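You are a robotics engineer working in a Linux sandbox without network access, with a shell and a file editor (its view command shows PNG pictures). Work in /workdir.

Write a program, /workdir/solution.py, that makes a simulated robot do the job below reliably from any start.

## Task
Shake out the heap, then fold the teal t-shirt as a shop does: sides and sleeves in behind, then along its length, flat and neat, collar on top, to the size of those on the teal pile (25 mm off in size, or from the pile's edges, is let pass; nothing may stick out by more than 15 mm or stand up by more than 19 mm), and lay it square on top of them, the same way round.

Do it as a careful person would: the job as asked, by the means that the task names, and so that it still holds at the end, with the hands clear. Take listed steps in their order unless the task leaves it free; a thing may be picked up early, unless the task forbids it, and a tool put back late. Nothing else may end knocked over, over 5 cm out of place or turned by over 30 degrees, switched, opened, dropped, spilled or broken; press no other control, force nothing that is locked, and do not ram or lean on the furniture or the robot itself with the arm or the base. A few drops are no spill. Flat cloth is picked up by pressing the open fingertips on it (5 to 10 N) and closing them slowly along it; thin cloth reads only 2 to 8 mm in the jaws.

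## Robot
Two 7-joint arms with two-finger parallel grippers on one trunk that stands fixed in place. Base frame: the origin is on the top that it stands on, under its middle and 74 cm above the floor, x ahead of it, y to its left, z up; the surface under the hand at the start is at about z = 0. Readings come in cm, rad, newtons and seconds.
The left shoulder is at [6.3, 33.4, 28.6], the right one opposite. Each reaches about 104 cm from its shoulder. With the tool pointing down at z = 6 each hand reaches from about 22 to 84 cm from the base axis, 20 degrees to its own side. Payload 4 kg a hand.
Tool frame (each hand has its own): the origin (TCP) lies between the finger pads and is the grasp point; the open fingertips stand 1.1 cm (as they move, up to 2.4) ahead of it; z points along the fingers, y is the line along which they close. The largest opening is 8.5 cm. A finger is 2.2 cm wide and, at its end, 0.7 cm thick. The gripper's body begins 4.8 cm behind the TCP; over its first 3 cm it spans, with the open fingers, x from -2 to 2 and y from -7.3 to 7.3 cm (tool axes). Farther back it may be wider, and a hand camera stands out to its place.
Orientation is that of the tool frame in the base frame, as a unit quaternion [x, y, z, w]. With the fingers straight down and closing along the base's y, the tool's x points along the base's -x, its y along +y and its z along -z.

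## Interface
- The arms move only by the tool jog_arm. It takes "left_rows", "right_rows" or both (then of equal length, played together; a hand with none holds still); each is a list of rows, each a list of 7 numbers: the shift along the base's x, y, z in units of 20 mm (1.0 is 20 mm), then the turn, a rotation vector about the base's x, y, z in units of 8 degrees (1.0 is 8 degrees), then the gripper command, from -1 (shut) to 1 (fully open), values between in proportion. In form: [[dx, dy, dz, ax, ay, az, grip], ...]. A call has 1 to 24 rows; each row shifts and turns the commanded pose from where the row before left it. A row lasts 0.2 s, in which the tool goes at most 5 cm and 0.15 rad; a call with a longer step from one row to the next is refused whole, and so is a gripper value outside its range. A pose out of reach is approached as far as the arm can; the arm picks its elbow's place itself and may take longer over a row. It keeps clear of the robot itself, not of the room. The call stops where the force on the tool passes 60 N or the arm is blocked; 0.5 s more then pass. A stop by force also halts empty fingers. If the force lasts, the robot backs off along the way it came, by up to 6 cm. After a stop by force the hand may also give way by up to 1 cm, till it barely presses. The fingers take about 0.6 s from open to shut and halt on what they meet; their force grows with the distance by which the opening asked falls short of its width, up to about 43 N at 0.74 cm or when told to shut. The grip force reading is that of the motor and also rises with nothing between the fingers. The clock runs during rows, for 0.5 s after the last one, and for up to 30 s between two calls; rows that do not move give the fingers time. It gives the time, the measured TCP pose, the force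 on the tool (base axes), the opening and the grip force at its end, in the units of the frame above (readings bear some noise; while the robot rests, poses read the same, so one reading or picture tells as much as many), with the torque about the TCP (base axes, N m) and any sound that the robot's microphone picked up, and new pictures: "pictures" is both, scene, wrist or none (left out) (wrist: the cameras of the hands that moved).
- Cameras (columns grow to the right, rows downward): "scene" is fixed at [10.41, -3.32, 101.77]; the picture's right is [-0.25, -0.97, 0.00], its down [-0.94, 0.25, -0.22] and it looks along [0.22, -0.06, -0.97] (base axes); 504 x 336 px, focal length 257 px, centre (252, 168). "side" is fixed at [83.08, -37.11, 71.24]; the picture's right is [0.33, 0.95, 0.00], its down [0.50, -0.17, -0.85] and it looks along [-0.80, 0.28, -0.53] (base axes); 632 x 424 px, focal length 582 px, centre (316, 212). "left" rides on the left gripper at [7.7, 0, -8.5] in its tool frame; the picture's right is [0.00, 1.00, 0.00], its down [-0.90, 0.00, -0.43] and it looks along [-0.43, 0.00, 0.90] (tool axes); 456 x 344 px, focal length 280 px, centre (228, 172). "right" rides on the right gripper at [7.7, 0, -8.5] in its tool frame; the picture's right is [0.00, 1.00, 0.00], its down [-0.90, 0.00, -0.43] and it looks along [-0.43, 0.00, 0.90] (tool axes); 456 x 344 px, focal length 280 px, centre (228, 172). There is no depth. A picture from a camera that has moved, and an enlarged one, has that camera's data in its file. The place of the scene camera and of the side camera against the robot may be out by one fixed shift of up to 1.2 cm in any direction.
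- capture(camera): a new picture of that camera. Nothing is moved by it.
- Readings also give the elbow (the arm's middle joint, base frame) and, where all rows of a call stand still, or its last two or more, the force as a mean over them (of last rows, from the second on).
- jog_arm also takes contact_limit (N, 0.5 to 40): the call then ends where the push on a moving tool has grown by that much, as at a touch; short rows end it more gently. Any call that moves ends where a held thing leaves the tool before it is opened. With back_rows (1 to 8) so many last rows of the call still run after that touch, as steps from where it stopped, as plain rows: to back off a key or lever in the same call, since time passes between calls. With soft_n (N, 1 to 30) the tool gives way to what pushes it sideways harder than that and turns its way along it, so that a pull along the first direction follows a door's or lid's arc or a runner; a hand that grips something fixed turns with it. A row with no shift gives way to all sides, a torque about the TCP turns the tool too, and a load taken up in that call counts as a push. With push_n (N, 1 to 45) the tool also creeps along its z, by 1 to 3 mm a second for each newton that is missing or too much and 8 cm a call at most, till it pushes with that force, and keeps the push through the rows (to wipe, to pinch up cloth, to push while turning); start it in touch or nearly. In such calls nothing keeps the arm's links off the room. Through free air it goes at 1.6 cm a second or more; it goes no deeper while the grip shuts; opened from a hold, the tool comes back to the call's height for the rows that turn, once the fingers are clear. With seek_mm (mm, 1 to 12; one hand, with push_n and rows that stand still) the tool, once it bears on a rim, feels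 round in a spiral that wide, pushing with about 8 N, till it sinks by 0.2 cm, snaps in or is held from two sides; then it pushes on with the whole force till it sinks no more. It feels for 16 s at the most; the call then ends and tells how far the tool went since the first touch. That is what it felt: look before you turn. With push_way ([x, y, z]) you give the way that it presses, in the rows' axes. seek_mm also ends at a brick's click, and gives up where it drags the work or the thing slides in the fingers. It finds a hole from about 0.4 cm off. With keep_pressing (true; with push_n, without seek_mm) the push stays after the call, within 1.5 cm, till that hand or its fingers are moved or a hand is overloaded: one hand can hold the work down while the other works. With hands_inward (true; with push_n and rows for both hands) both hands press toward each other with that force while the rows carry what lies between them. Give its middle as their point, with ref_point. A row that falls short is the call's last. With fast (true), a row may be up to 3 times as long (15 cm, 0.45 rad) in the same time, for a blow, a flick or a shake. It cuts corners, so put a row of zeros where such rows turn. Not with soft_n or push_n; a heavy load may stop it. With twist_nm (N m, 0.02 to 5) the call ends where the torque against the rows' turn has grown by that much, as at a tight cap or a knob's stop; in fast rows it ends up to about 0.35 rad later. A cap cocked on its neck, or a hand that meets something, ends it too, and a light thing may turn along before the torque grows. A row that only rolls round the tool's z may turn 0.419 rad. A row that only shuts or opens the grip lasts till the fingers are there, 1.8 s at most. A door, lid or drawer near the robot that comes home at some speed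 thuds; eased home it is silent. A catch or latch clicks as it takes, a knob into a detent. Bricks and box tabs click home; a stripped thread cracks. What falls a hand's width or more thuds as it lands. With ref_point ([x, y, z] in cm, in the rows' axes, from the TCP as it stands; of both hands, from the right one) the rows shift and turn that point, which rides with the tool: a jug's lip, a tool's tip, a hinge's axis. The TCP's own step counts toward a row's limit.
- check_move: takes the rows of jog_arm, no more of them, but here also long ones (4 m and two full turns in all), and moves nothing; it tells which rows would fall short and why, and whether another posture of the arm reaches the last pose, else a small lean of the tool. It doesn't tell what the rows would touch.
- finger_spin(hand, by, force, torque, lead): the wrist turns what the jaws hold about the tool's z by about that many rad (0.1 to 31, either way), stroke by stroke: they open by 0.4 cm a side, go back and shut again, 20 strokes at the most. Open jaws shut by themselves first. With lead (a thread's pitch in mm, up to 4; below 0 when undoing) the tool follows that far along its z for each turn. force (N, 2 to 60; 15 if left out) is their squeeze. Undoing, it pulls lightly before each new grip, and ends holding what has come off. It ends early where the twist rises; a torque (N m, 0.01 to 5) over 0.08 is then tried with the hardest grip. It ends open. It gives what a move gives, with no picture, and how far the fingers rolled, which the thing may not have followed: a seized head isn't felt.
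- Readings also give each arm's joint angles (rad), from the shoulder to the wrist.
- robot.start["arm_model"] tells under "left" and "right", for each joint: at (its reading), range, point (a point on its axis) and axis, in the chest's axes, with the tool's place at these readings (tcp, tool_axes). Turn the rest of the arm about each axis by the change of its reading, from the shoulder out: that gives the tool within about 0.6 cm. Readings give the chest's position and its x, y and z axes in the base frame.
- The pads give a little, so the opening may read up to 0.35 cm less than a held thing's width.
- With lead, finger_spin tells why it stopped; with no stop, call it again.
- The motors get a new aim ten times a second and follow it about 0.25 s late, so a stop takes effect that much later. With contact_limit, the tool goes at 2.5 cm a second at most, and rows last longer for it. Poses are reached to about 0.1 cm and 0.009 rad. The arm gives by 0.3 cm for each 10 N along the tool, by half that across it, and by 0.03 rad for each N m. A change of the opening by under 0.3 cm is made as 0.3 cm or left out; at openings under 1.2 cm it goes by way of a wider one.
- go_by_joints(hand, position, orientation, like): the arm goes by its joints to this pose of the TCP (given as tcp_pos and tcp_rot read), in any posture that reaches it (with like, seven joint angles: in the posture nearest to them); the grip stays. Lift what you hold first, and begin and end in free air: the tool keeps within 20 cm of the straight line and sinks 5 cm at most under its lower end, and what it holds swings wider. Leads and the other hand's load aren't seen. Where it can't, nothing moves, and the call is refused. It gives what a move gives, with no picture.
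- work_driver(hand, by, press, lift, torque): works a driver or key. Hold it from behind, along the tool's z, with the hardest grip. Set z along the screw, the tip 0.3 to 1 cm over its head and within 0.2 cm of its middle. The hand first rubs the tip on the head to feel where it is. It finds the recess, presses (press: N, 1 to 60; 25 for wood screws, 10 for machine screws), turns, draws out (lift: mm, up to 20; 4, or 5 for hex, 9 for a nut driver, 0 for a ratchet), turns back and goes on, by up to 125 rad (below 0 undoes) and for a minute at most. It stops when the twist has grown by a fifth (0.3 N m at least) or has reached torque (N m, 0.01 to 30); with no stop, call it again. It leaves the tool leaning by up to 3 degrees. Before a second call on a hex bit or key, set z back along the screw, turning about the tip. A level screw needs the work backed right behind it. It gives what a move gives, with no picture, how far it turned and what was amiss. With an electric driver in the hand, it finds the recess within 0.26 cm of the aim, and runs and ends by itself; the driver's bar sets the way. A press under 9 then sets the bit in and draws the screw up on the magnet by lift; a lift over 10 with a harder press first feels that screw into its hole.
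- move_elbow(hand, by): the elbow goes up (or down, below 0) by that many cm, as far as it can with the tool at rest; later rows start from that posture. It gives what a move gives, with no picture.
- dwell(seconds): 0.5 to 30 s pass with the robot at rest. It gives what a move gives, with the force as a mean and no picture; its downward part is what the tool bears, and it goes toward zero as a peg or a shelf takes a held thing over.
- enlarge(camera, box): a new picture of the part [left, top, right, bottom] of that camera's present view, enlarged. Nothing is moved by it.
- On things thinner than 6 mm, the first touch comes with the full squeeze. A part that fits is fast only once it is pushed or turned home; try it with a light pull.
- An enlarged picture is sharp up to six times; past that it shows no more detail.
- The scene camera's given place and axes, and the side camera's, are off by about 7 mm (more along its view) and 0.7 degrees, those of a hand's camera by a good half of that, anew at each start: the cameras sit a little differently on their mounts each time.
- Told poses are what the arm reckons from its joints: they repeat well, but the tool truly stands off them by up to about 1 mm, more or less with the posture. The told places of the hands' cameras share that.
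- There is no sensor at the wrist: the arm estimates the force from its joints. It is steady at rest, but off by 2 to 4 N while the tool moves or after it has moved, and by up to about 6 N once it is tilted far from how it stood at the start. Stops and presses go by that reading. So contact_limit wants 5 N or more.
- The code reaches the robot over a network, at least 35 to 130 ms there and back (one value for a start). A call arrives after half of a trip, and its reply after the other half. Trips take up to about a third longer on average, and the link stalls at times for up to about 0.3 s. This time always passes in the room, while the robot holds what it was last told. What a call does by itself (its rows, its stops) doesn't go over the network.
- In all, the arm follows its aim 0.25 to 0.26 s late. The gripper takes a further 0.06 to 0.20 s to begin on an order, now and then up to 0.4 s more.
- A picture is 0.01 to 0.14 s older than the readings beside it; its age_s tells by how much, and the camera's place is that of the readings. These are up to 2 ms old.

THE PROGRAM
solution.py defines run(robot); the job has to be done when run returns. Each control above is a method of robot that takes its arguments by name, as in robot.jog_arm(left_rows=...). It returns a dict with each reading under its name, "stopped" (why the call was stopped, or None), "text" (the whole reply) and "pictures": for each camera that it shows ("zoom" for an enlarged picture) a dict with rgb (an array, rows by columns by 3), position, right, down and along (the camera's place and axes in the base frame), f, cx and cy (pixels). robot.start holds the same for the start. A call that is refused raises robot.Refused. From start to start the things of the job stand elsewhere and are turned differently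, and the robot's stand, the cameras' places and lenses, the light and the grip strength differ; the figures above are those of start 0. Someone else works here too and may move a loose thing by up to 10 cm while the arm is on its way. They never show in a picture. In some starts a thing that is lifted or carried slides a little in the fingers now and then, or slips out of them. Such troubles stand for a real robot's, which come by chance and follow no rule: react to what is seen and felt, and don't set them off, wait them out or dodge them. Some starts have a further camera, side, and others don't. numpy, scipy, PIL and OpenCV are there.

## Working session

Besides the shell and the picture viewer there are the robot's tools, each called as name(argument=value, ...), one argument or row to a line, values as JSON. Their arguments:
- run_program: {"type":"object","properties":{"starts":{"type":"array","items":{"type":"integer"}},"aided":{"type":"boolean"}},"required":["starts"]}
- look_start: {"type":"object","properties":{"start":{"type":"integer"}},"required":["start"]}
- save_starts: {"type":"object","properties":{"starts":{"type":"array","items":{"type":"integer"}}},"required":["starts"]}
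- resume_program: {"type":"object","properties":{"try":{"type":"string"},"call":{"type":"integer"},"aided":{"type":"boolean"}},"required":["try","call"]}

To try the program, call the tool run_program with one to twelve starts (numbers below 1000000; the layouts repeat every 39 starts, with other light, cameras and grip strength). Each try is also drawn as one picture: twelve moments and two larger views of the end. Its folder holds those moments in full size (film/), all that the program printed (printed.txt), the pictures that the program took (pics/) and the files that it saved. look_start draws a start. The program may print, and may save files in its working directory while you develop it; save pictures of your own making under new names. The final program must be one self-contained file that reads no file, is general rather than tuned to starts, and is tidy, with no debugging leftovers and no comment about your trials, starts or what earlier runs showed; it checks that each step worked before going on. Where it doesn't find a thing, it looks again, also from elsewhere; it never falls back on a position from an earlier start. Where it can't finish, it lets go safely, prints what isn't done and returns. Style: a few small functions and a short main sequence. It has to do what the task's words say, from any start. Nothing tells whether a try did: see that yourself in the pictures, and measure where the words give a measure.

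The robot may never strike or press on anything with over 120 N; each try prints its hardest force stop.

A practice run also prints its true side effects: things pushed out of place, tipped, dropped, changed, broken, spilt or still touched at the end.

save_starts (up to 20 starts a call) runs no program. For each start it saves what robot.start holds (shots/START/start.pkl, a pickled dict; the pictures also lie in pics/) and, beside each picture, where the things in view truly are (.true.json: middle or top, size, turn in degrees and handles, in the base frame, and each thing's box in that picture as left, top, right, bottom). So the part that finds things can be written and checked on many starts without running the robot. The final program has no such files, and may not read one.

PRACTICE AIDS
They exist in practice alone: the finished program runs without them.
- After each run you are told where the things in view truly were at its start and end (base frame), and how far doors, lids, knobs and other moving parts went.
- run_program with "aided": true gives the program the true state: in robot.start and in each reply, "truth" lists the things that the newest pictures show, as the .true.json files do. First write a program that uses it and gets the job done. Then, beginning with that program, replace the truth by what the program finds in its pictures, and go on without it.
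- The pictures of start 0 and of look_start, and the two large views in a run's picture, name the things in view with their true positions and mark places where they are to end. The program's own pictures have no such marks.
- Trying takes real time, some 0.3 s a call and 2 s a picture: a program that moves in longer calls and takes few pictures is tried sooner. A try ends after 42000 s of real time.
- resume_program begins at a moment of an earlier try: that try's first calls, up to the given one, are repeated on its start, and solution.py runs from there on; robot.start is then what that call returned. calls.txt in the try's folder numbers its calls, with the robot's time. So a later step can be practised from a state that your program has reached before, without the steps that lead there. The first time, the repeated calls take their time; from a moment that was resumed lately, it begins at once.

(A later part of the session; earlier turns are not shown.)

```bash
cd /workdir && cat src/core.py
```

```text
"""Shake out a heaped t-shirt, fold it like those on the pile and lay it on top of them.

Lengths are in cm and headings in degrees from the base's x. Places on the shirt are (u, v): u runs
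from the collar's points to the hem and v from the middle to the side.
"""
from contextlib import suppress
from itertools import product
from types import SimpleNamespace

import cv2
import numpy as np
from scipy import ndimage, optimize
from scipy.spatial import distance
from scipy.spatial.transform import Rotation

HANDS = ("left", "right")
SIDE = {"left": 1, "right": -1}
UP, STILL = np.array([0.0, 0.0, 1.0]), np.zeros(3)
PITCH, ROLL = (1, 0, 0), (0, 1, 0)
ROUNDS = 4  # how often the job is begun at the most
EMPTY = 0.1  # jaws that read less hold nothing
CELL, CORNER = 0.3, np.array([0.0, -90.0])  # the grid of a plan

LENGTH, HALF_HEM = 67.5, 22.7
COLLAR = [(2.0, -9.7), (0.0, -7.7), (1.7, -4.5), (2.2, 0.0), (1.7, 4.5), (0.0, 7.7), (2.0, 9.7)]
SLEEVE = [(28.2, -25.5), (29.8, -29.6), (18.5, -35.2), (16.5, -34.8), (6.8, -20.8), (4.5, -15.5)]


class Trouble(Exception):
    """A step did not work."""


def require(ok, trouble):
    if not ok:
        raise Trouble(trouble)


# ---------------------------------------------------------------- geometry

def unit(v):
    return np.asarray(v, float) / (np.linalg.norm(v) + 1e-12)


def way(heading):
    return np.array([np.cos(np.radians(heading)), np.sin(np.radians(heading)), 0.0])


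def bearing(v):
    return np.degrees(np.arctan2(v[1], v[0]))


def at_height(p, z=0.0):
    return np.array([p[0], p[1], z], float)


def tool(fingers, camera):
    """Tool orientation from the way the fingers point and the side that the camera is on."""
    z = unit(fingers)
    y = unit(np.cross(z, camera))
    return Rotation.from_matrix(np.column_stack([np.cross(y, z), y, z]))


def posture(hand, p, rot):
    """Joint angles that reach a pose with the elbow on top."""
    side, axes, upper, fore = SIDE[hand], rot.as_matrix(), 42.08, 31.44
    wrist = np.asarray(p, float) - 30.95 * axes[:, 2] - [6.0, 33.0 * side, 28.57]
    d, swing = np.linalg.norm(wrist), np.arctan2(wrist[1], wrist[0])
    q4 = np.arccos(np.clip((d * d - upper ** 2 - fore ** 2) / (2 * upper * fore), -1, 1))
    q2 = np.arccos(wrist[2] / d) - np.arctan2(fore * np.sin(q4), upper + fore * np.cos(q4))
    m = Rotation.from_euler("ZY", [swing, q2 + q4]).as_matrix().T @ axes * [-1, -1, 1]
    q5, q6, q7 = np.arctan2(m[1, 2], m[0, 2]), np.arccos(np.clip(m[2, 2], -1, 1)), np.arctan2(m[2, 1], -m[2, 0])
    if abs(q5) > 2.2:
        q5, q6, q7 = q5 - np.pi * np.sign(q5), -q6, q7 - np.pi * np.sign(q7)
    return np.array([-side * swing, q2, 0.0, q4, side * q5, q6, side * q7])


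def aim(hand, p, rot, about=None):
    """The orientation nearest to rot that the arm can hold at p, tilted about the given tool axis if that will do.

    rot may be the camera's heading, for fingers that point down.
    """
    rot = rot if isinstance(rot, Rotation) else tool(-UP, way(rot))
    outward = np.cross(unit([p[0] - 6.0, p[1] - 33.0 * SIDE[hand], 0.0]), UP)
    tilts = [(rot.apply(about), t) for t in sorted(range(-84, 85, 3), key=abs) if about]
    tilts += [(outward, t) for t in sorted(range(-60, 125, 3), key=abs)]
    best = (-np.inf, None)
    for axis, tilt in tilts:
        tilted = Rotation.from_rotvec(axis * np.radians(tilt)) * rot
        q = posture(hand, p, tilted)
        room = min(2.44 - q[3], q[3] - 0.52, 1.92 - abs(q[5]), q[1] + 0.8)
        if room >= 0:
            return tilted
        best = max(best, (room, tilted), key=lambda b: b[0])
    return best[1]


def pitched(heading, camera, pitch):
    """Fingers down and then turned toward heading by pitch."""
    return Rotation.from_rotvec(-np.radians(pitch) * way(heading + 90)) * tool(-UP, way(camera))


def links(hand, p, rot):
    """Points along the middle of the arm, from its shoulder to its gripper and toward its camera."""
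    shoulder, (swing, lean) = np.array([6.0, 33.0 * SIDE[hand], 28.57]), posture(hand, p, rot)[:2]
    elbow = shoulder + 42.08 * (np.sin(lean) * way(-SIDE[hand] * np.degrees(swing)) + np.cos(lean) * UP)
    joints = [shoulder, elbow, p - rot.apply([0, 0, 30.95]), p - rot.apply([0, 0, 8]), p + rot.apply([4, 0, -9])]
    return np.concatenate([np.linspace(a, b, 10) for a, b in zip(joints, joints[1:])])


def by_tips(targets, about=PITCH, *grip, apart=14.5):
    """Poses that put each hand's shut fingertips at its (place, orientation), leaning so as to keep the arms apart."""
    def pose(hand, roll):
        p, rot = targets[hand]
        rot = rot if isinstance(rot, Rotation) else tool(-UP, way(rot))
        rot = aim(hand, p + 2.4 * UP, rot * Rotation.from_euler("y", roll, degrees=True), about)
        return (p - rot.apply([0, 0, 2.4]), rot, *grip)

    def merit(pair):
        return min(apart, distance.cdist(pair[0][2], pair[1][2]).min()) - (pair[0][0] ** 2 + pair[1][0] ** 2) / 400

    poses = {hand: pose(hand, 0) for hand in targets}
    if len(poses) < 2 or distance.cdist(*[links(hand, *poses[hand][:2]) for hand in HANDS]).min() > apart:
        return poses
    choices = [[(roll, pose(hand, roll)) for roll in range(-24, 25, 6)] for hand in HANDS]
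    choices = [[(roll, pose, links(hand, *pose[:2])) for roll, pose in c] for hand, c in zip(HANDS, choices)]
    return {hand: c[1] for hand, c in zip(HANDS, max(product(*choices), key=merit))}


def view_pose(eye, target, top=(1.0, 0.0, 0.0)):
    """Tool pose that puts a hand camera at eye, looking at target."""
    along = unit(np.subtract(target, eye))
    rot = tool(along, top) * Rotation.from_euler("y", 25.5, degrees=True)
    return np.asarray(eye, float) - rot.apply([7.7, 0.0, -8.5]), rot


def meeting_point(lines):
    """The point nearest to lines given as (point, direction)."""
    across = [np.eye(3) - np.outer(unit(d), unit(d)) for _, d in lines]
    return np.linalg.solve(sum(across), sum(a @ p for a, (p, _) in zip(across, lines)))


# ---------------------------------------------------------------- seeing

def white_gains(pic):
    """The gains of the three channels that make the bright table in a picture grey."""
    pixels = np.reshape(pic["rgb"], (-1, 3)).astype(float)
    white = np.median(pixels[pixels.sum(1) >= np.percentile(pixels.sum(1), 80)], 0) + 1
    return white[1] / white


def colours(pic):
    """Masks of the cloth, print included, and of the print's yellow, and the brightness."""
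    r, g, b = cv2.split(cv2.GaussianBlur(np.asarray(pic["rgb"], np.float32), (0, 0), 0.9) + 1.5)
    teal = ndimage.binary_opening((r < 0.70 * g) & (b > 0.79 * g) & (b < 1.64 * g))
    yellow = (r > 1.27 * b) & (g > 1.19 * b) & (r > g[teal].sum() / max(teal.sum(), 1))
    within = ndimage.binary_closing(teal, iterations=16)
    cloth = ndimage.binary_fill_holes(teal | within & ndimage.binary_dilation(yellow & within, iterations=4))
    return cloth, cloth & yellow, g


def cloth_in_fingers(pic):
    """Whether a hand's picture shows cloth behind its fingertips."""
    top, left, right = np.int32([pic["cy"] + 0.3 * pic["f"], pic["cx"] - 0.35 * pic["f"], pic["cx"] + 0.35 * pic["f"]])
    return colours(pic)[0][top:, left:right].mean() > 0.08


def camera_axes(pic):
    return np.array([pic["right"], pic["down"], pic["along"]])


def camera_error(pics, spots):
    """The shift of a camera along its own axes that brings together the places at which it saw one spot."""
    rows, places = [0.05 * np.eye(3, 5)], [STILL]
    for pic, spot in zip(pics, spots):
        axes, ray = camera_axes(pic), spot - pic["position"]
        rows.append(np.c_[(np.outer(ray / ray[2], axes[:, 2]) - axes.T)[:2], np.eye(2)])
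        places.append(spot[:2])
    fit, misfit = np.linalg.lstsq(np.concatenate(rows), np.concatenate(places), rcond=None)[:2]
    note("camera", off=10 * fit[:3], spot=fit[3:], misfit=misfit[0] ** 0.5)
    require(misfit[0] < 0.8 and abs(fit[:3]).max() < 2.5, "the spot has moved")
    return fit[:3]


def rays(pic, cols, rows):
    a, b = (np.asarray(cols) + 0.5 - pic["cx"]) / pic["f"], (np.asarray(rows) + 0.5 - pic["cy"]) / pic["f"]
    return np.multiply.outer(a, pic["right"]) + np.multiply.outer(b, pic["down"]) + pic["along"]


def lookup(pic, image, xyz):
    """What an image that is laid over the picture shows at these points."""
    d = xyz - pic["position"]
    depth = np.maximum(d @ pic["along"], 1e-3)
    cols, rows = (np.float32(pic[c] - 0.5 + pic["f"] * (d @ pic[axis]) / depth)
                  for c, axis in (("cx", "right"), ("cy", "down")))
    return cv2.remap(np.float32(image), cols, rows, cv2.INTER_LINEAR)


def area(mask):
    return mask.sum() * CELL ** 2


def largest(mask):
    labels, count = ndimage.label(mask)
    return labels == 1 + np.argmax(np.bincount(labels.ravel())[1:]) if count else mask


class Plan:
    """A picture redrawn as seen from straight above, true for what lies at height z."""

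    def __init__(self, pic, z=0.5):
        self.eye = np.asarray(pic["position"], float)
        x, y = np.meshgrid(CORNER[0] + CELL * np.arange(310), CORNER[1] + CELL * np.arange(560), indexing="ij")
        self.xyz = np.stack([x, y, np.full_like(x, z)], -1)
        cloth, yellow, light = (lookup(pic, image, self.xyz) for image in colours(pic))
        self.cloth, self.yellow, self.light = cloth > 0.5, yellow > 0.5, light
        self.seen = light > 0

    def keep(self, mask):
        """Take only the largest piece of cloth within mask for the shirt."""
        self.seen &= mask | ~self.cloth
        self.cloth = largest(self.cloth & mask)
        self.yellow &= self.cloth
        require(area(self.cloth) > 150, "the shirt is not in sight")
        return self

    def keep_pile(self):
        """Take only the piece of cloth that is most like a rectangle with the print on it."""
        labels, _ = ndimage.label(self.cloth)
        printed = np.nonzero(np.bincount(labels[self.yellow], minlength=1) * CELL ** 2 > 25)[0]
        fill = {k: (labels == k).sum() / np.prod(cv2.minAreaRect(np.argwhere(labels == k))[1]) for k in printed}
        require(max(fill.values(), default=0) > 0.88, "the pile is not in sight")
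        return self.keep(labels == max(fill, key=fill.get))

    def inside(self, box, margin):
        d = self.xyz - box.middle
        return ((abs(d @ way(box.heading)) < box.length / 2 + margin)
                & (abs(d @ way(box.heading + 90)) < box.width / 2 + margin))

    def sample(self, image, points):
        cells = (np.asarray(points)[..., :2] - CORNER) / CELL
        return ndimage.map_coordinates(image, np.moveaxis(cells, -1, 0), order=1, output=float)

    def middle(self):
        return self.xyz[self.cloth].mean(0)

    def print_in(self, box):
        """The middle of the print's stripes within a box."""
        stripes = self.yellow & self.inside(box, 0)
        require(area(stripes) > 20, "the print is not in sight")
        return self.xyz[stripes].mean(0)

    def rim(self):
        return self.xyz[self.cloth & ~ndimage.binary_erosion(self.cloth)]

    def edge(self, start, direction):
        """Where the cloth ends on the way from a point on it."""
        line = start + np.outer(np.arange(0, 90, 0.1), direction)
        return line[np.argmax(self.sample(np.float32(self.cloth), line) < 0.5)]

    def fit(self, outline, headings, near=None):
        """Where a part of the shirt's outline lies best, near a place if given: origin, heading of u and a score up to 1."""
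        outline = np.asarray(outline, float)
        run = np.r_[0, np.cumsum(np.linalg.norm(np.diff(outline, axis=0), axis=1))]
        points = np.column_stack([np.interp(np.linspace(0, run[-1], int(run[-1] / 0.7)), run, c) for c in outline.T])
        inward = np.gradient(points, axis=0) @ [[0, -1], [1, 0]] / 0.7
        depth = CELL * (ndimage.distance_transform_edt(self.cloth) - ndimage.distance_transform_edt(~self.cloth))
        depth = ndimage.gaussian_filter(depth, 1)

        def score(origins, heading):
            axes = np.array([way(heading), way(heading + 90)])[:, :2]
            on, within = (self.sample(depth, origins[..., None, :2] + (points + s * inward) @ axes) for s in (0, 1))
            return (np.clip(2 * (within - on), 0, 1) / (1 + (on / 0.7) ** 2)).mean(-1)

        rim, found = self.rim(), []
        for heading in headings:
            origins = np.concatenate([rim - p @ [way(heading), way(heading + 90)] for p in points[7::16]])
            scores = score(origins, heading) * (near is None or np.linalg.norm(origins - near, axis=1) < 9)
            found.append((scores.max(), np.r_[origins[scores.argmax(), :2], heading]))
        first = max(found, key=lambda f: f[0])[1]
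        simplex = first + np.vstack([np.zeros(3), np.diag([0.5, 0.5, 2])])
        best = optimize.minimize(lambda p: -score(p[:2], p[2]), first, method="Nelder-Mead",
                                 options={"initial_simplex": simplex, "xatol": 0.05, "fatol": 1e-3})
        return at_height(best.x), best.x[2], -best.fun


class Relief:
    """Heights round the pile on a grid of its own axes, found by matching the cloth's grain in two pictures."""

    def __init__(self, pics, pile):
        self.u, self.v = np.meshgrid(np.arange(-24, 24, CELL), np.arange(-20, 20, CELL), indexing="ij")
        self.xyz = pile.middle + self.u[..., None] * way(pile.heading) + self.v[..., None] * way(pile.heading + 90)
        grains, levels = [self.grain(pic) for pic in pics], np.arange(0, 12, 0.1)
        inner = ndimage.binary_erosion(colours(pics[0])[0], iterations=5)

        def likeness(z):
            """The cloth's outline looks alike at every level, so it counts less at high ones."""
            weight = np.maximum(lookup(pics[0], inner, self.xyz + z * UP), np.interp(z - pile.top, [2.5, 6], [1, 0]))
            return weight * np.prod([lookup(pic, grain, self.xyz + z * UP) for pic, grain in zip(pics, grains)], 0)

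        match = ndimage.gaussian_filter(np.array([likeness(z) for z in levels]), (2, 3, 3))
        rough = ndimage.median_filter(levels[match.argmax(0)], 15)
        self.z = ndimage.median_filter(levels[np.argmax(match - 0.03 * (levels[:, None, None] - rough) ** 2, 0)], 5)
        seen = [[lookup(pic, mask, self.xyz + self.z[..., None] * UP) > 0.5 for mask in colours(pic)[:2]] for pic in pics]
        self.cloth, self.yellow = np.all(seen, 0)

    @staticmethod
    def grain(pic):
        g = np.log(np.asarray(pic["rgb"], np.float32).sum(2) + 10)
        g = cv2.GaussianBlur(g, (0, 0), 0.7) - cv2.GaussianBlur(g, (0, 0), 2.5)
        return g / (np.sqrt(cv2.GaussianBlur(g * g, (0, 0), 3)) + 1e-4)

    def print_place(self):
        """The u of the print's stripes."""
        require(area(self.yellow) > 20, "the shirt's front is not on top")
        return self.u[self.yellow].mean()

    def shirt_on(self, pile):
        """Mask of what lies on the pile or reaches out over its edges."""
        beyond = (abs(self.u) > pile.length / 2 + 0.8) | (abs(self.v) > pile.width / 2 + 0.8)
        raised = self.cloth & (self.z - pile.top > np.where(beyond, -2.0, 0.35))
        return largest(ndimage.binary_opening(ndimage.binary_fill_holes(raised), iterations=3))

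    def excess(self, pile):
        """How far each cell of the laid shirt stands above its usual level."""
        inner = ndimage.binary_erosion(self.shirt_on(pile), iterations=2) & (self.u < pile.length / 2 - 0.8)
        require(area(inner) > 300, "the shirt does not lie on the pile")
        return np.where(inner, self.z - min(np.median(self.z[inner]), pile.top + 2.2), 0)

    def overhang(self, pile):
        """How far the laid shirt reaches out over the pile's left and right edges, row by row."""
        return np.array([np.where(self.shirt_on(pile), s * self.v, 0).max(1) - pile.width / 2 for s in (1, -1)])


def peaks(values, places, least, apart):
    """The cells of the highest values over least whose places lie so far apart."""
    values, cells = values.copy(), []
    while values.max() > least and len(cells) < 14:
        cells.append(np.unravel_index(values.argmax(), values.shape))
        values[np.linalg.norm(places - places[cells[-1]], axis=-1) < apart] = 0
    return cells


def lowest_ray(pic, holder):
    """The line of sight to the lowest tip of the cloth that hangs from holder."""
    cloth = colours(pic)[0]
    rows, cols = np.nonzero(cloth)
    d, to_holder = rays(pic, cols, rows), at_height(holder - pic["position"])
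    points = d * (to_holder @ to_holder / np.maximum(d @ to_holder, 1e-6))[:, None]
    under_hand = np.linalg.norm(points[:, :2] - to_holder[:2], axis=1) < 24
    cloth[rows, cols] = under_hand & (points[:, 2] + pic["position"][2] > 15)
    hanging = largest(cloth)[rows, cols]
    require(hanging.sum() > 300, "no cloth hangs from the hand")
    points = points[hanging]
    return np.asarray(pic["position"], float), points[points[:, 2] < points[:, 2].min() + 0.7].mean(0) - 0.4 * UP


def box_round(plan):
    """The smallest rectangle round the cloth; its heading follows the cloth's midline from the collar past the print."""
    middle, size, turn = cv2.minAreaRect(np.float32(plan.xyz[plan.cloth][:, :2]))
    middle, heading = at_height(middle), turn + (90 if size[1] > size[0] else 0)
    u, v = np.dot([way(heading), way(heading + 90)], (plan.xyz[plan.cloth] - middle).T)
    body = abs(u) < max(size) / 3
    heading += np.degrees(np.arctan(np.polyfit(u[body], v[body], 1)[0]))
    if plan.yellow.any() and (plan.xyz[plan.yellow].mean(0) - middle) @ way(heading) < 0:
        heading += 180
    return SimpleNamespace(middle=middle, heading=bearing(way(heading)), length=max(size), width=min(size))


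def table_end(plan, y):
    """The x at which the bright table top gives way to the floor, round the line at y."""
    light = np.where(plan.seen & ~plan.cloth & (abs(plan.xyz[..., 1] - y) < 12.5), plan.light, np.nan)
    known = np.isfinite(light).sum(1) > 20
    x, drop = plan.xyz[known, 0, 0], -np.gradient(ndimage.gaussian_filter1d(np.nanmedian(light[known], 1), 2))
    return x[np.argmax(np.where(x > 45, drop, 0))]
```

```bash
cd /workdir && cat src/arms.py
```

```text
# ---------------------------------------------------------------- moving

def grip_for(opening):
    return opening / 4.25 - 1


def tip_ahead(opening):
    """How far the fingertips stand ahead of the TCP."""
    return 1.1 + 1.3 * np.sqrt(1 - (opening / 8.5) ** 2)


def change(start, end):
    """The shift and the turn from one (place, orientation) to another, in the units of a row."""
    return np.r_[(end[0] - start[0]) / 2, (end[1] * start[1].inv()).as_rotvec(degrees=True) / 8]


def part_way(start, end, share):
    turn = Rotation.from_rotvec(share * (end[1] * start[1].inv()).as_rotvec())
    return start[0] + share * (end[0] - start[0]), turn * start[1], end[2]


class Arms:
    """The two arms. A leg of a move maps hands to (place, orientation or camera heading, grip); what is left out stays."""

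    def __init__(self, robot):
        self.robot, self.state, self.laden = robot, robot.start, set()
        self.grip = {hand: 1.0 for hand in HANDS}
        self.wish = {hand: self.rot(hand) for hand in HANDS}
        self.camera_off, self.gains = {hand: STILL for hand in HANDS}, {}

    def pos(self, hand):
        return np.array(self.state[hand + "_tcp_pos"], float)

    def rot(self, hand):
        return Rotation.from_quat(self.state[hand + "_tcp_rot"])

    def tips(self, hand):
        return self.pos(hand) + self.rot(hand).apply([0, 0, tip_ahead(0)])

    def width(self, hand):
        return self.state[hand + "_width"]

    def go(self, hand, p, rot):
        """Go by the joints, which puts the elbow on top, or else straight."""
        self.wish[hand], aimed = rot, aim(hand, p, rot)
        try:
            self.state = self.robot.go_by_joints(hand=hand, position=[float(c) for c in p],
                                                 orientation=aimed.as_quat().tolist(), like=posture(hand, p, aimed).tolist())
        except self.robot.Refused:
            note("REFUSED", hand=hand, p=p)
            self.move({hand: (p, rot)})

    def park(self, hand):
        self.go(hand, [32, 72 * SIDE[hand], 34], 0)

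    def unwind(self, hands):
        """Bring the elbow of a free, raised hand back on top where it has wandered off."""
        for hand in hands:
            p, rot = self.pos(hand), self.rot(hand)
            off = abs(self.state[hand + "_joint angles"] - posture(hand, p, rot))[[0, 2]].max()
            if off > 0.55 and p[2] > 12 and hand not in self.laden:
                note("unwind", hand=hand, off=off)
                self.go(hand, p, rot)

    def jog(self, rows, may_stop=False, **options):
        options.update({hand + "_rows": np.array(r, float).tolist() for hand, r in rows.items()})
        self.state = self.robot.jog_arm(**options)
        self.grip.update({hand: r[-1][6] for hand, r in rows.items()})
        shut = {hand for hand in self.laden if self.grip[hand] == -1}
        self.laden = {hand for hand in shut if self.width(hand) > EMPTY}
        require(self.laden == shut, "the cloth slipped from the fingers")
        stopped = self.state["stopped"]
        require(may_stop or not stopped or "left the tool" in stopped and not self.laden, stopped)

    def path(self, hands, legs, step):
        """The hands' poses and grips from where they are through the legs, a row apart."""
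        path = [{hand: (self.pos(hand), self.rot(hand), self.grip[hand]) for hand in hands}]
        for leg in legs:
            start, end = path[-1], {}
            for hand in hands:
                given = leg.get(hand, ())
                p, self.wish[hand], grip = given + (start[hand][0], self.wish[hand], start[hand][2])[len(given):]
                end[hand] = (np.asarray(p, float), aim(hand, p, self.wish[hand]), grip)
            sizes = [np.linalg.norm(change(start[hand], end[hand]).reshape(2, 3), axis=1) * [2 / step, 1] for hand in hands]
            count = max(1, int(np.ceil(np.max(sizes))))
            path += [{hand: part_way(start[hand], end[hand], k / count) for hand in hands} for k in range(1, count + 1)]
        return path

    def move(self, *legs, step=4.5, misses=0):
        """Go through the legs; where a call ends early, go on from there."""
        hands = [hand for hand in HANDS if any(hand in leg for leg in legs)]
        path = self.path(hands, legs, step)
        for first in range(0, len(path) - 1, 24):
            part = path[first:first + 25]
            self.jog({hand: [[*change(a[hand], b[hand]), b[hand][2]] for a, b in zip(part, part[1:])] for hand in hands})
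            off = [max(np.linalg.norm(self.pos(hand) - poses[hand][0]) for hand in hands) for poses in part]
            if off[-1] > 1.2 + misses / 2:
                note("SHORT", off=off[-1], at=np.argmin(off), of=len(part) - 1, text=[l for l in self.state["text"].splitlines() if "reach" in l][:2])
                require(misses < 4, "a hand does not get to its place")
                self.unwind(hands)
                return self.move(*path[first + np.argmin(off[:-1]) + 1:], step=step, misses=misses + 1)

    def set_grip(self, hands, grip):
        self.jog({hand: [[0] * 6 + [grip]] for hand in hands}, may_stop=True)

    def squeeze(self, hands):
        """Shut anew where the fingers have halted on the cloth's bulk."""
        for opening in (0.5, 1.0, 0.5):
            weak = [hand for hand in hands if self.state[hand + "_grasp_force"] < 16]
            if weak:
                self.jog({hand: [[0] * 6 + [grip] for grip in (grip_for(opening), -1)] for hand in weak}, may_stop=True)

    def feel_height(self, hand, p):
        """The height of what lies under p, by touch."""
        self.move({hand: (at_height(p, 14), 0, -1)})
        self.jog({hand: [[0, 0, -0.25, 0, 0, 0, -1]] * 24}, may_stop=True, contact_limit=6)
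        height = self.tips(hand)[2]
        self.move({hand: (at_height(p, 20),)})
        return height

    def picture(self, hand):
        """A hand camera's picture with its place and its colours set right; the first one has to show the table."""
        pic = self.robot.capture(camera=hand)["pictures"][hand]
        return {**pic, "rgb": pic["rgb"] * self.gains.setdefault(hand, white_gains(pic)),
                "position": pic["position"] + self.camera_off[hand] @ camera_axes(pic)}

    def look(self, hand, eye, target, top=(1.0, 0.0, 0.0), grip=1.0):
        self.move({hand: (*view_pose(eye, target, top), grip)})
        return self.picture(hand)

    def search(self, hand, eyes, find):
        """Look down from one place after the other until find sees its thing in the picture."""
        for eye in eyes:
            try:
                return find(self.look(hand, eye, at_height(eye) - [2, 0, 0], grip=-1))
            except Trouble:
                if eye is eyes[-1]:
                    raise

    def pinch(self, targets, opening, level, creep):
        """Press the open fingertips on the cloth at each hand's (place, orientation) and draw them together.

        With a unit vector for creep, the finger on that side stays where it is.
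        """
        above, poses = (by_tips({hand: (at_height(p, z), rot) for hand, (p, rot) in targets.items()}, ROLL)
                        for z in level + tip_ahead(opening) + np.array([4.0, -2.0]))
        self.move({hand: (*pose, grip_for(opening)) for hand, pose in above.items()})
        self.move(poses, step=2.5)
        gaps = np.r_[np.linspace(opening, 0.75, 1 + int((opening - 0.75) / 0.8)), 0]
        while len(gaps) > 1:
            rows = [[*creep * (before - gap) / 4, 0, 0, 0, grip_for(gap)] for before, gap in zip(gaps, gaps[1:])]
            self.jog(dict.fromkeys(targets, rows), may_stop=True, push_n=7, push_way=[0, 0, -1])
            gaps = gaps[1:][gaps[1:] < max(map(self.width, targets)) + 0.4] if self.state["stopped"] else []
        self.squeeze(targets)

    def take(self, targets, least=(), inward=STILL, opening=5.0, level=0.3, creep=STILL):
        """Pinch, and again a little farther in where the jaws hold less than least gives for that hand."""
        self.move(by_tips({hand: (at_height(p, level + 12.5), rot) for hand, (p, rot) in targets.items()}, ROLL))
        self.unwind(targets)
        for wanted in (dict(least), dict(least), {}):
            self.pinch(targets, opening, level, creep)
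            note("took", widths=[100 * self.width(hand) for hand in HANDS], forces=[self.state[hand + "_grasp_force"] for hand in HANDS])
            self.laden |= {hand for hand in targets if self.width(hand) > wanted.get(hand, EMPTY)}
            targets = {hand: (p + inward, rot) for hand, (p, rot) in targets.items() if hand not in self.laden}
            if not targets:
                return
            opening = min(opening + 1.0, 8.4)
            self.set_grip(targets, grip_for(opening))
            self.move({hand: (self.pos(hand) + 5 * UP,) for hand in targets})
        raise Trouble("the fingers do not get hold of the cloth")

    def scoop(self, edges, heading, opening, bite, least, level=0.3):
        """Take the cloth's edge at each hand's place and give the places of the fingertips.

        One finger stands on the cloth, bite from the edge toward heading, and the other sweeps the edge up to it.
        """
        into, rot = way(heading), pitched(heading, heading + 90, 8)
        targets = {hand: (p + (bite - opening / 2) * into, rot) for hand, p in edges.items()}
        self.take(targets, dict.fromkeys(edges, least), 0.5 * into, opening, level, into)
        return {hand: at_height(self.tips(hand)) for hand in edges}

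    def release(self, hands):
        """Let go and draw back, shaking off a corner that stays caught in the left fingers."""
        self.set_grip(hands, grip_for(3.5))
        self.move({hand: (self.pos(hand) + 6 * UP,) for hand in hands},
                  {hand: (self.pos(hand) + [6.4, 0, 16], 0) for hand in hands}, step=2.5)
        for opening in (8.5, 2.0, 8.5):
            if "left" in hands and cloth_in_fingers(self.picture("left")):
                note("SNAG")
                self.set_grip(["left"], grip_for(opening))
                self.shake(["left"])
            else:
                return

    def lay_edge(self, both, place, sweep, opening):
        """Let go of a held edge at place and stroke it out flat along sweep; both gives the leg for a place."""
        self.set_grip(HANDS, grip_for(opening))
        self.move(both(place), both(place + sweep), both(place + sweep + 6 * UP), step=2.5)

    def pat(self, hand, spots, opening):
        """Set the open fingertips down on one (place, camera heading) after the other."""
        def leg(spot, rise):
            return by_tips({hand: (spot[0] + rise * UP, spot[1])}, ROLL, grip_for(opening))

        self.move(leg(spots[0], 13))
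        self.move(*[leg(spot, rise) for spot in spots for rise in (7, 0, 0, 7)], leg(spots[-1], 18), step=3.5)

    def shake(self, hands):
        self.jog({hand: [[0, 0, dz, 0, 0, 0, self.grip[hand]] for dz in (-3.5, 0, 3.5, 0)] for hand in hands}, fast=True)

    def stretch(self):
        """Draw the right hand away until the cloth between the hands is taut; gives its y with the cloth just slack."""
        self.jog({"right": [[0, -0.5, 0, 0, 0, 0, -1]] * 9}, may_stop=True, contact_limit=5)
        return self.pos("right")[1] + 1.0
```

```bash
cd /workdir && sed -n 1,260p src/main.py
```

```text
# ---------------------------------------------------------------- looking round

def true_up(arms, hand, middle, spread, find):
    """Learn how far a hand's camera sits off its told place, by finding one spot with the camera turned and shifted."""
    eye, pics = np.array([np.clip(middle[0], 36, 48), middle[1], 56]), []
    outward = bearing(eye - [6, 33 * SIDE[hand], 0])
    with suppress(Trouble):
        for side, turn in ((1, -45), (1, 45), (-1, 45), (-1, -45)):
            shift, top = side * spread * way(outward + turn + 90), way(outward + turn)
            pics.append(arms.look(hand, eye + shift, at_height(middle) + shift - 5 * top, top))
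        arms.camera_off[hand] = arms.camera_off[hand] + camera_error(pics, [find(pic) for pic in pics])


def survey(arms, pile):
    pics = [arms.look("left", at_height(pile.middle, 50) + [dx, 0, 0], pile.middle + [dx / 3 - 6, 0, 0]) for dx in (-4, 8)]
    arms.go("left", [54, pile.middle[1], 27], 0)
    return Relief(pics, pile)


def measure_pile(arms, pile):
    """Note where the pile stands now, with its size and its print; gives the picture taken of it."""
    pic = arms.look("left", at_height(pile.middle, 58) + [2, 0, 0], pile.middle - [6, 0, 0])
    vars(pile).update(vars(box_round(Plan(pic, pile.top - 0.7).keep_pile())))
    pile.hem_y = pile.middle[1] - 23 - np.clip(pile.middle[1] - 37, 0, 2)
    pile.print = survey(arms, pile).print_place()
    note("pile", pile=pile)
    return pic


def find_pile(arms):
    """The pile; top is its height by touch, far the table's far end and hem_y a free line beside it."""
    arms.go("right", [45, -50, 45], 0)
    arms.go("left", [44, 12, 48], -20)
    pile = arms.search("left", ([38, 26, 70], [46, 8, 70], [34, 44, 70], [50, 26, 70]),
                       lambda pic: box_round(Plan(pic, 3.0).keep_pile()))
    pile.top = arms.feel_height("left", pile.middle)
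    true_up(arms, "left", pile.middle, 14, lambda pic: Plan(pic, pile.top - 0.4).print_in(pile))
    pile.far = table_end(Plan(measure_pile(arms, pile), 0.0), pile.middle[1] - 32.5)
    note("far", far=pile.far)
    return pile


def see_shirt(pic, pile, z=0.5):
    plan, pile_seen = Plan(pic, z), SimpleNamespace(**vars(pile))
    pile_seen.middle = pile.middle + (pile.middle - at_height(plan.eye)) * 0.5 * pile.top / (plan.eye[2] - pile.top)
    return plan.keep(~plan.inside(pile_seen, 1.5))


def overview(arms, pile):
    y = pile.hem_y - 33
    arms.move({"left": ([42, pile.middle[1] + 6, 38], -50, 1), "right": ([44, min(y, -25), 38], 0, -1)})
    arms.unwind(["left"])
    plan = arms.search("right", ([39, y, 73], [48, y - 20, 66], [32, y + 12, 66]), lambda pic: see_shirt(pic, pile))
    arms.go("right", [46, -40, 36], -20)
    return plan


def find_heap(arms, pile):
    middle = overview(arms, pile).middle()
    true_up(arms, "right", middle, 0, lambda pic: see_shirt(pic, pile, 2.0).middle())
    return middle


def find_tip(arms, pile, middle, leftward):
    """A place just inside the end of cloth that sticks out farthest, by preference leftward, and the way that it points."""
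    eye = np.array([max(middle[0], 34), middle[1], 55])
    plan = see_shirt(arms.look("right", eye, at_height(middle) - [3, 0, 0], at_height(eye) - [6, -33, 0]), pile, 1.0)
    middle, rim = plan.middle(), plan.rim()
    reach = np.linalg.norm(rim - middle + [0, leftward, 0], axis=1) * (rim[:, 0] < pile.far - 1)
    tip = rim[np.linalg.norm(rim - rim[reach.argmax()], axis=1) < 1.5].mean(0)
    out = unit(tip - middle)
    return tip - 2.8 * out, bearing(out)


def find_collar(plan, shoulders=((3.5, -13), (3.5, 13)), near=None):
    """The middle of the collar's points, the way to the hem and the way to the far side."""
    origin, heading, score = plan.fit([shoulders[0], *COLLAR, shoulders[1]], range(63, 115, 3), near)
    note("collar", neck=origin + 2.2 * way(heading), heading=heading, score=score, yellow=area(plan.yellow))
    require(score > 0.55, "the collar does not lie open")
    return origin, way(heading), way(heading - 90)


# ---------------------------------------------------------------- shaking out

def level_hand(heading):
    return tool(way(heading), -UP)


def facing(hand, p, heading):
    """Of heading and its opposite, the one that puts the camera on the side away from the arm's base."""
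    outward = bearing(np.subtract(p, [6, 33 * SIDE[hand], 0]))
    return outward + (heading - outward + 90) % 180 - 90


def take_tip(arms, pile, middle, leftward=0):
    """Take the shirt that lies round middle by a tip with the right hand."""
    p, heading = find_tip(arms, pile, middle, leftward)
    arms.take({"right": (p, facing("right", p, heading))}, inward=-1.5 * way(heading))


def catch_lowest(arms, holder, catcher):
    """Lift the shirt high with one hand, shake it and take its lowest tip with the other; gives the hanging length."""
    side = SIDE[catcher]
    arms.move({holder: (at_height(arms.pos(holder), 22),)},
              *[{holder: ([x, -8 * side, z], 30 * side)} for x, z in ((44, 60), (45, 99))])
    arms.shake([holder])
    arms.go(catcher, [58, 40 * side, 27], level_hand(-100 * side))
    top, ahead = arms.pos(holder), way(-88 * side)
    for _ in range(3):
        arms.move({catcher: ([59, 16 * side, 27], level_hand(-115 * side), 1)})
        first = lowest_ray(arms.picture(catcher), top)
        require(np.linalg.norm(top - sum(first)) > 40, "the shirt does not hang out")
        arms.move({catcher: (sum(first) - 17 * ahead + 1.8 * UP, level_hand(-88 * side))})
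        tip = meeting_point([first, lowest_ray(arms.picture(catcher), top)])
        note("tip", first=sum(first), tip=tip, length=np.linalg.norm(top - tip))
        if np.linalg.norm(tip - sum(first)) < 14:
            arms.move({catcher: (tip - 9 * ahead + 2 * UP,)}, {catcher: (tip - 0.5 * ahead + 2 * UP,)}, step=3)
            arms.set_grip([catcher], -1)
            arms.squeeze([catcher])
            if arms.width(catcher) > EMPTY:
                arms.laden.add(catcher)
                return np.linalg.norm(top - tip)
            arms.move({catcher: (tip - 15 * ahead, level_hand(-88 * side), 1)})
    raise Trouble("the lowest tip was not caught")


def lay_diagonal(arms, pile, holder, catcher):
    """Shake the shirt by the held place and the one farthest from it, lay it down and free the right hand."""
    length, side = catch_lowest(arms, holder, catcher), SIDE[catcher]
    x0, left = min(55, pile.far - 10), pile.hem_y - 1
    x1, right = max(22, x0 - 30), left - min(68, length - 7)
    y = {"left": left, "right": right}

    def both(x, z):
        return {"left": ([x, left, z], 70), "right": ([x, right, z], 0)}

    arms.move({holder: ([44, (y[holder] - 8 * side) / 2, 80], 10),
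               catcher: ([46, max(y[catcher], -35), 42], tool([0.4, -0.8 * side, -1], way(80 * side)))}, both(x0, 54))
    arms.shake(HANDS)
    arms.move(both(x0 - 1, 44), both(x1, 13))
    arms.set_grip(["right"], 0.2)
    arms.move({"right": ([x1 + 6, right + 4, 30], -10, 1)})
    require(length > 57, "the shirt was not held across its diagonal")
    return see_shirt(arms.look("right", [x0 - 3, right + 26, 54], [x0 - 9, right + 26, 0]), pile)


def bare_shoulder(arms, pile):
    """Lay the shirt down by its diagonal till a sleeve lies open on the side of the hem's corner that the left hand holds.

    Gives a place on that sleeve's shoulder and the heading to the hem.
    """
    for holder, catcher in (("right", "left"), ("left", "right")):
        plan = lay_diagonal(arms, pile, holder, catcher)
        origin, heading, score = plan.fit(SLEEVE, range(90, 181, 3))
        off = origin + LENGTH * way(heading) + HALF_HEM * way(heading - 90) - at_height(arms.pos("left"))
        note("diagonal", neck=origin + 2.2 * way(heading), heading=heading, score=score, yellow=area(plan.yellow), off=off)
        if score > 0.58 and 110 < heading < 162 and np.linalg.norm(off - [-14, 0, 0]) < 15:
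            return origin + 8.8 * way(heading) + 21 * way(heading - 90), heading
    raise Trouble("no sleeve lies open")


def along_y(left, right, camera=-90, rise=0.0):
    """Legs for two hands that hold a line of the shirt across the robot."""
    return lambda x, z, back=0.0: {"left": ([x, left, z + rise], camera), "right": ([x - back, right, z], -90)}


def take_shoulder(arms, pile):
    """With the hem's corner in the left hand, take the shoulder on the same side and lift both."""
    (p, heading), left = bare_shoulder(arms, pile), pile.hem_y - 1
    arms.take({"right": (p, heading - 180)})
    arms.move({"right": (p + [-3, -6, 18], heading - 190), "left": ([33, left, 26], 70)},
              along_y(left, left - 54, 70, 1.5)(44, 59))
    return along_y(left, arms.stretch(), 70, 1.5)


def draw_over_edge(arms, pile, both):
    """Shake the shirt by the held line and draw it flat over the table's far edge, till that line is near the robot."""
    x = np.clip(max(pile.far - 52, pile.hem_y + 2), 15, 22)
    arms.move(both(46, 58))
    arms.shake(HANDS)
    back = np.clip(min(x + 52 - pile.far, (-51 - arms.pos("right")[1]) / 2), 0, 3.5)
    arms.move(both(pile.far + 8, 54), both(pile.far + 9, 27), both(pile.far - 11, 20),
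              both(x + 3, 7, back), both(x, 3.5, back))
    arms.release(HANDS)
    return overview(arms, pile)


def take_far_line(arms, pile, plan, half, taper=0.0):
    """Pinch the flat shirt at the shoulder, half from its middle, and at the hem, nearer by taper, and lift that line."""
    origin, u, far = find_collar(plan, ((4.3, -15), (3.5, 13)))
    side = plan.edge(plan.edge(origin + 30 * u + 5 * far, u) - 8 * u, far)
    half = min(half, pile.far - 4 - max(origin[0], side[0] - HALF_HEM))
    on_line = side - (HALF_HEM + 0.3 - half + 0.9 * taper) * far
    shoulder = origin + (0.42 * half) * u + half * far
    u = unit(on_line - shoulder)
    hem = plan.edge(on_line - 8 * u, u) - 2.5 * u
    note("line", side=side, shoulder=shoulder, hem=hem, length=np.linalg.norm(hem - shoulder), area=area(plan.cloth))
    require(50 < np.linalg.norm(hem - shoulder) < 63, "the shirt does not lie flat")
    both_layers = {"left": 0.265 if half < 18 else 0.21}
    arms.take({"left": (hem, bearing(-u)), "right": (shoulder, bearing(-u))}, both_layers, -1.5 * u)
    length, left = (arms.pos("left") - arms.pos("right")) @ u, pile.hem_y - 2.5
    slack = along_y(left, left - length + 1)
    arms.move(slack((shoulder[0] + hem[0]) / 2 - 6, 20), slack(48, 57))
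    return along_y(left, left - length - 2)


def shake_out(arms, pile):
    """Make the shirt that the right hand holds lie flat, front up, with its collar to the right."""
    plan = draw_over_edge(arms, pile, take_shoulder(arms, pile))
    note("flat", area=area(plan.cloth), yellow=area(plan.yellow))
    if area(plan.yellow) < 12:
        plan = draw_over_edge(arms, pile, take_far_line(arms, pile, plan, 20.2))
    require(area(plan.yellow) >= 12, "the shirt does not lie front up")
    return plan


# ---------------------------------------------------------------- folding

def fold_first_side(arms, pile, plan):
    """Lift the shirt by its first crease and lay it on its front, which leaves that side and its sleeve folded in."""
    return draw_over_edge(arms, pile, take_far_line(arms, pile, plan, pile.width / 2 - 0.7, 1.4))


def sleeve_end(plan, pile, origin, u, far):
    """The edge of the far sleeve beside its tip, or as far out as a finger can stand on the table."""
    cloth = plan.xyz[plan.cloth]
    cloth = cloth[(cloth[:, 0] < pile.far - 2.7) & ((cloth - origin) @ u < 34)]
    along, out = (cloth - origin) @ u, (cloth - origin) @ far
    tip = along[out > out.max() - 1.5]
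    return origin + min(tip.min() + 2.5, tip.mean()) * u + (out.max() - 0.4) * far


def fold_second_side(arms, pile, plan):
    """Fold the far side and its sleeve in, a little more at the hem, which is to lie hidden."""
    origin, u, far = find_collar(plan, ((4.3, -15), (3.0, 12)))
    near = [plan.edge(origin + d * u, -far) for d in (9, 59)]
    corner = plan.edge(plan.edge(origin + 40 * u + 14 * far, u) - 2.6 * u, far)
    edges = {"right": sleeve_end(plan, pile, origin, u, far), "left": corner}
    note("half", near=[(n - origin) @ far for n in near], edges=[[(p - origin) @ u, (p - origin) @ far] for p in edges.values()])
    require(abs((origin - near[0]) @ far - pile.width / 2 + 1) < 3.5
            and abs((corner - near[1]) @ far - HALF_HEM - pile.width / 2) < 6, "the first side is not folded in")
    heading = bearing(near[1] - near[0]) - 90
    far = way(heading)
    tips = arms.scoop(edges, heading + 180, opening=4.6, bite=3.3, least=0.13)
    beyond = {hand: (p - near[0]) @ far - pile.width + 1.6 + 2.7 * ((p - origin) @ u - 6) / 59 for hand, p in tips.items()}

    def both(share, shift=STILL):
        leg = {}
        for hand, p in tips.items():
            r = beyond[hand] - 0.8 * share
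            z = 0.8 + 1.5 * share + 0.8 * max(r, 4) * np.sin(np.pi * share)
            leg[hand] = (p + (r * np.cos(np.pi * share) - beyond[hand]) * far + z * UP + shift,
                         pitched(heading, heading - 90, 33 * share - 8))
        return by_tips(leg, ROLL)

    arms.move(*[both(k / 6) for k in range(1, 7)], step=3.5)
    arms.lay_edge(lambda shift: both(1, shift), STILL, -5 * far, 4.0)
    plan = overview(arms, pile)
```

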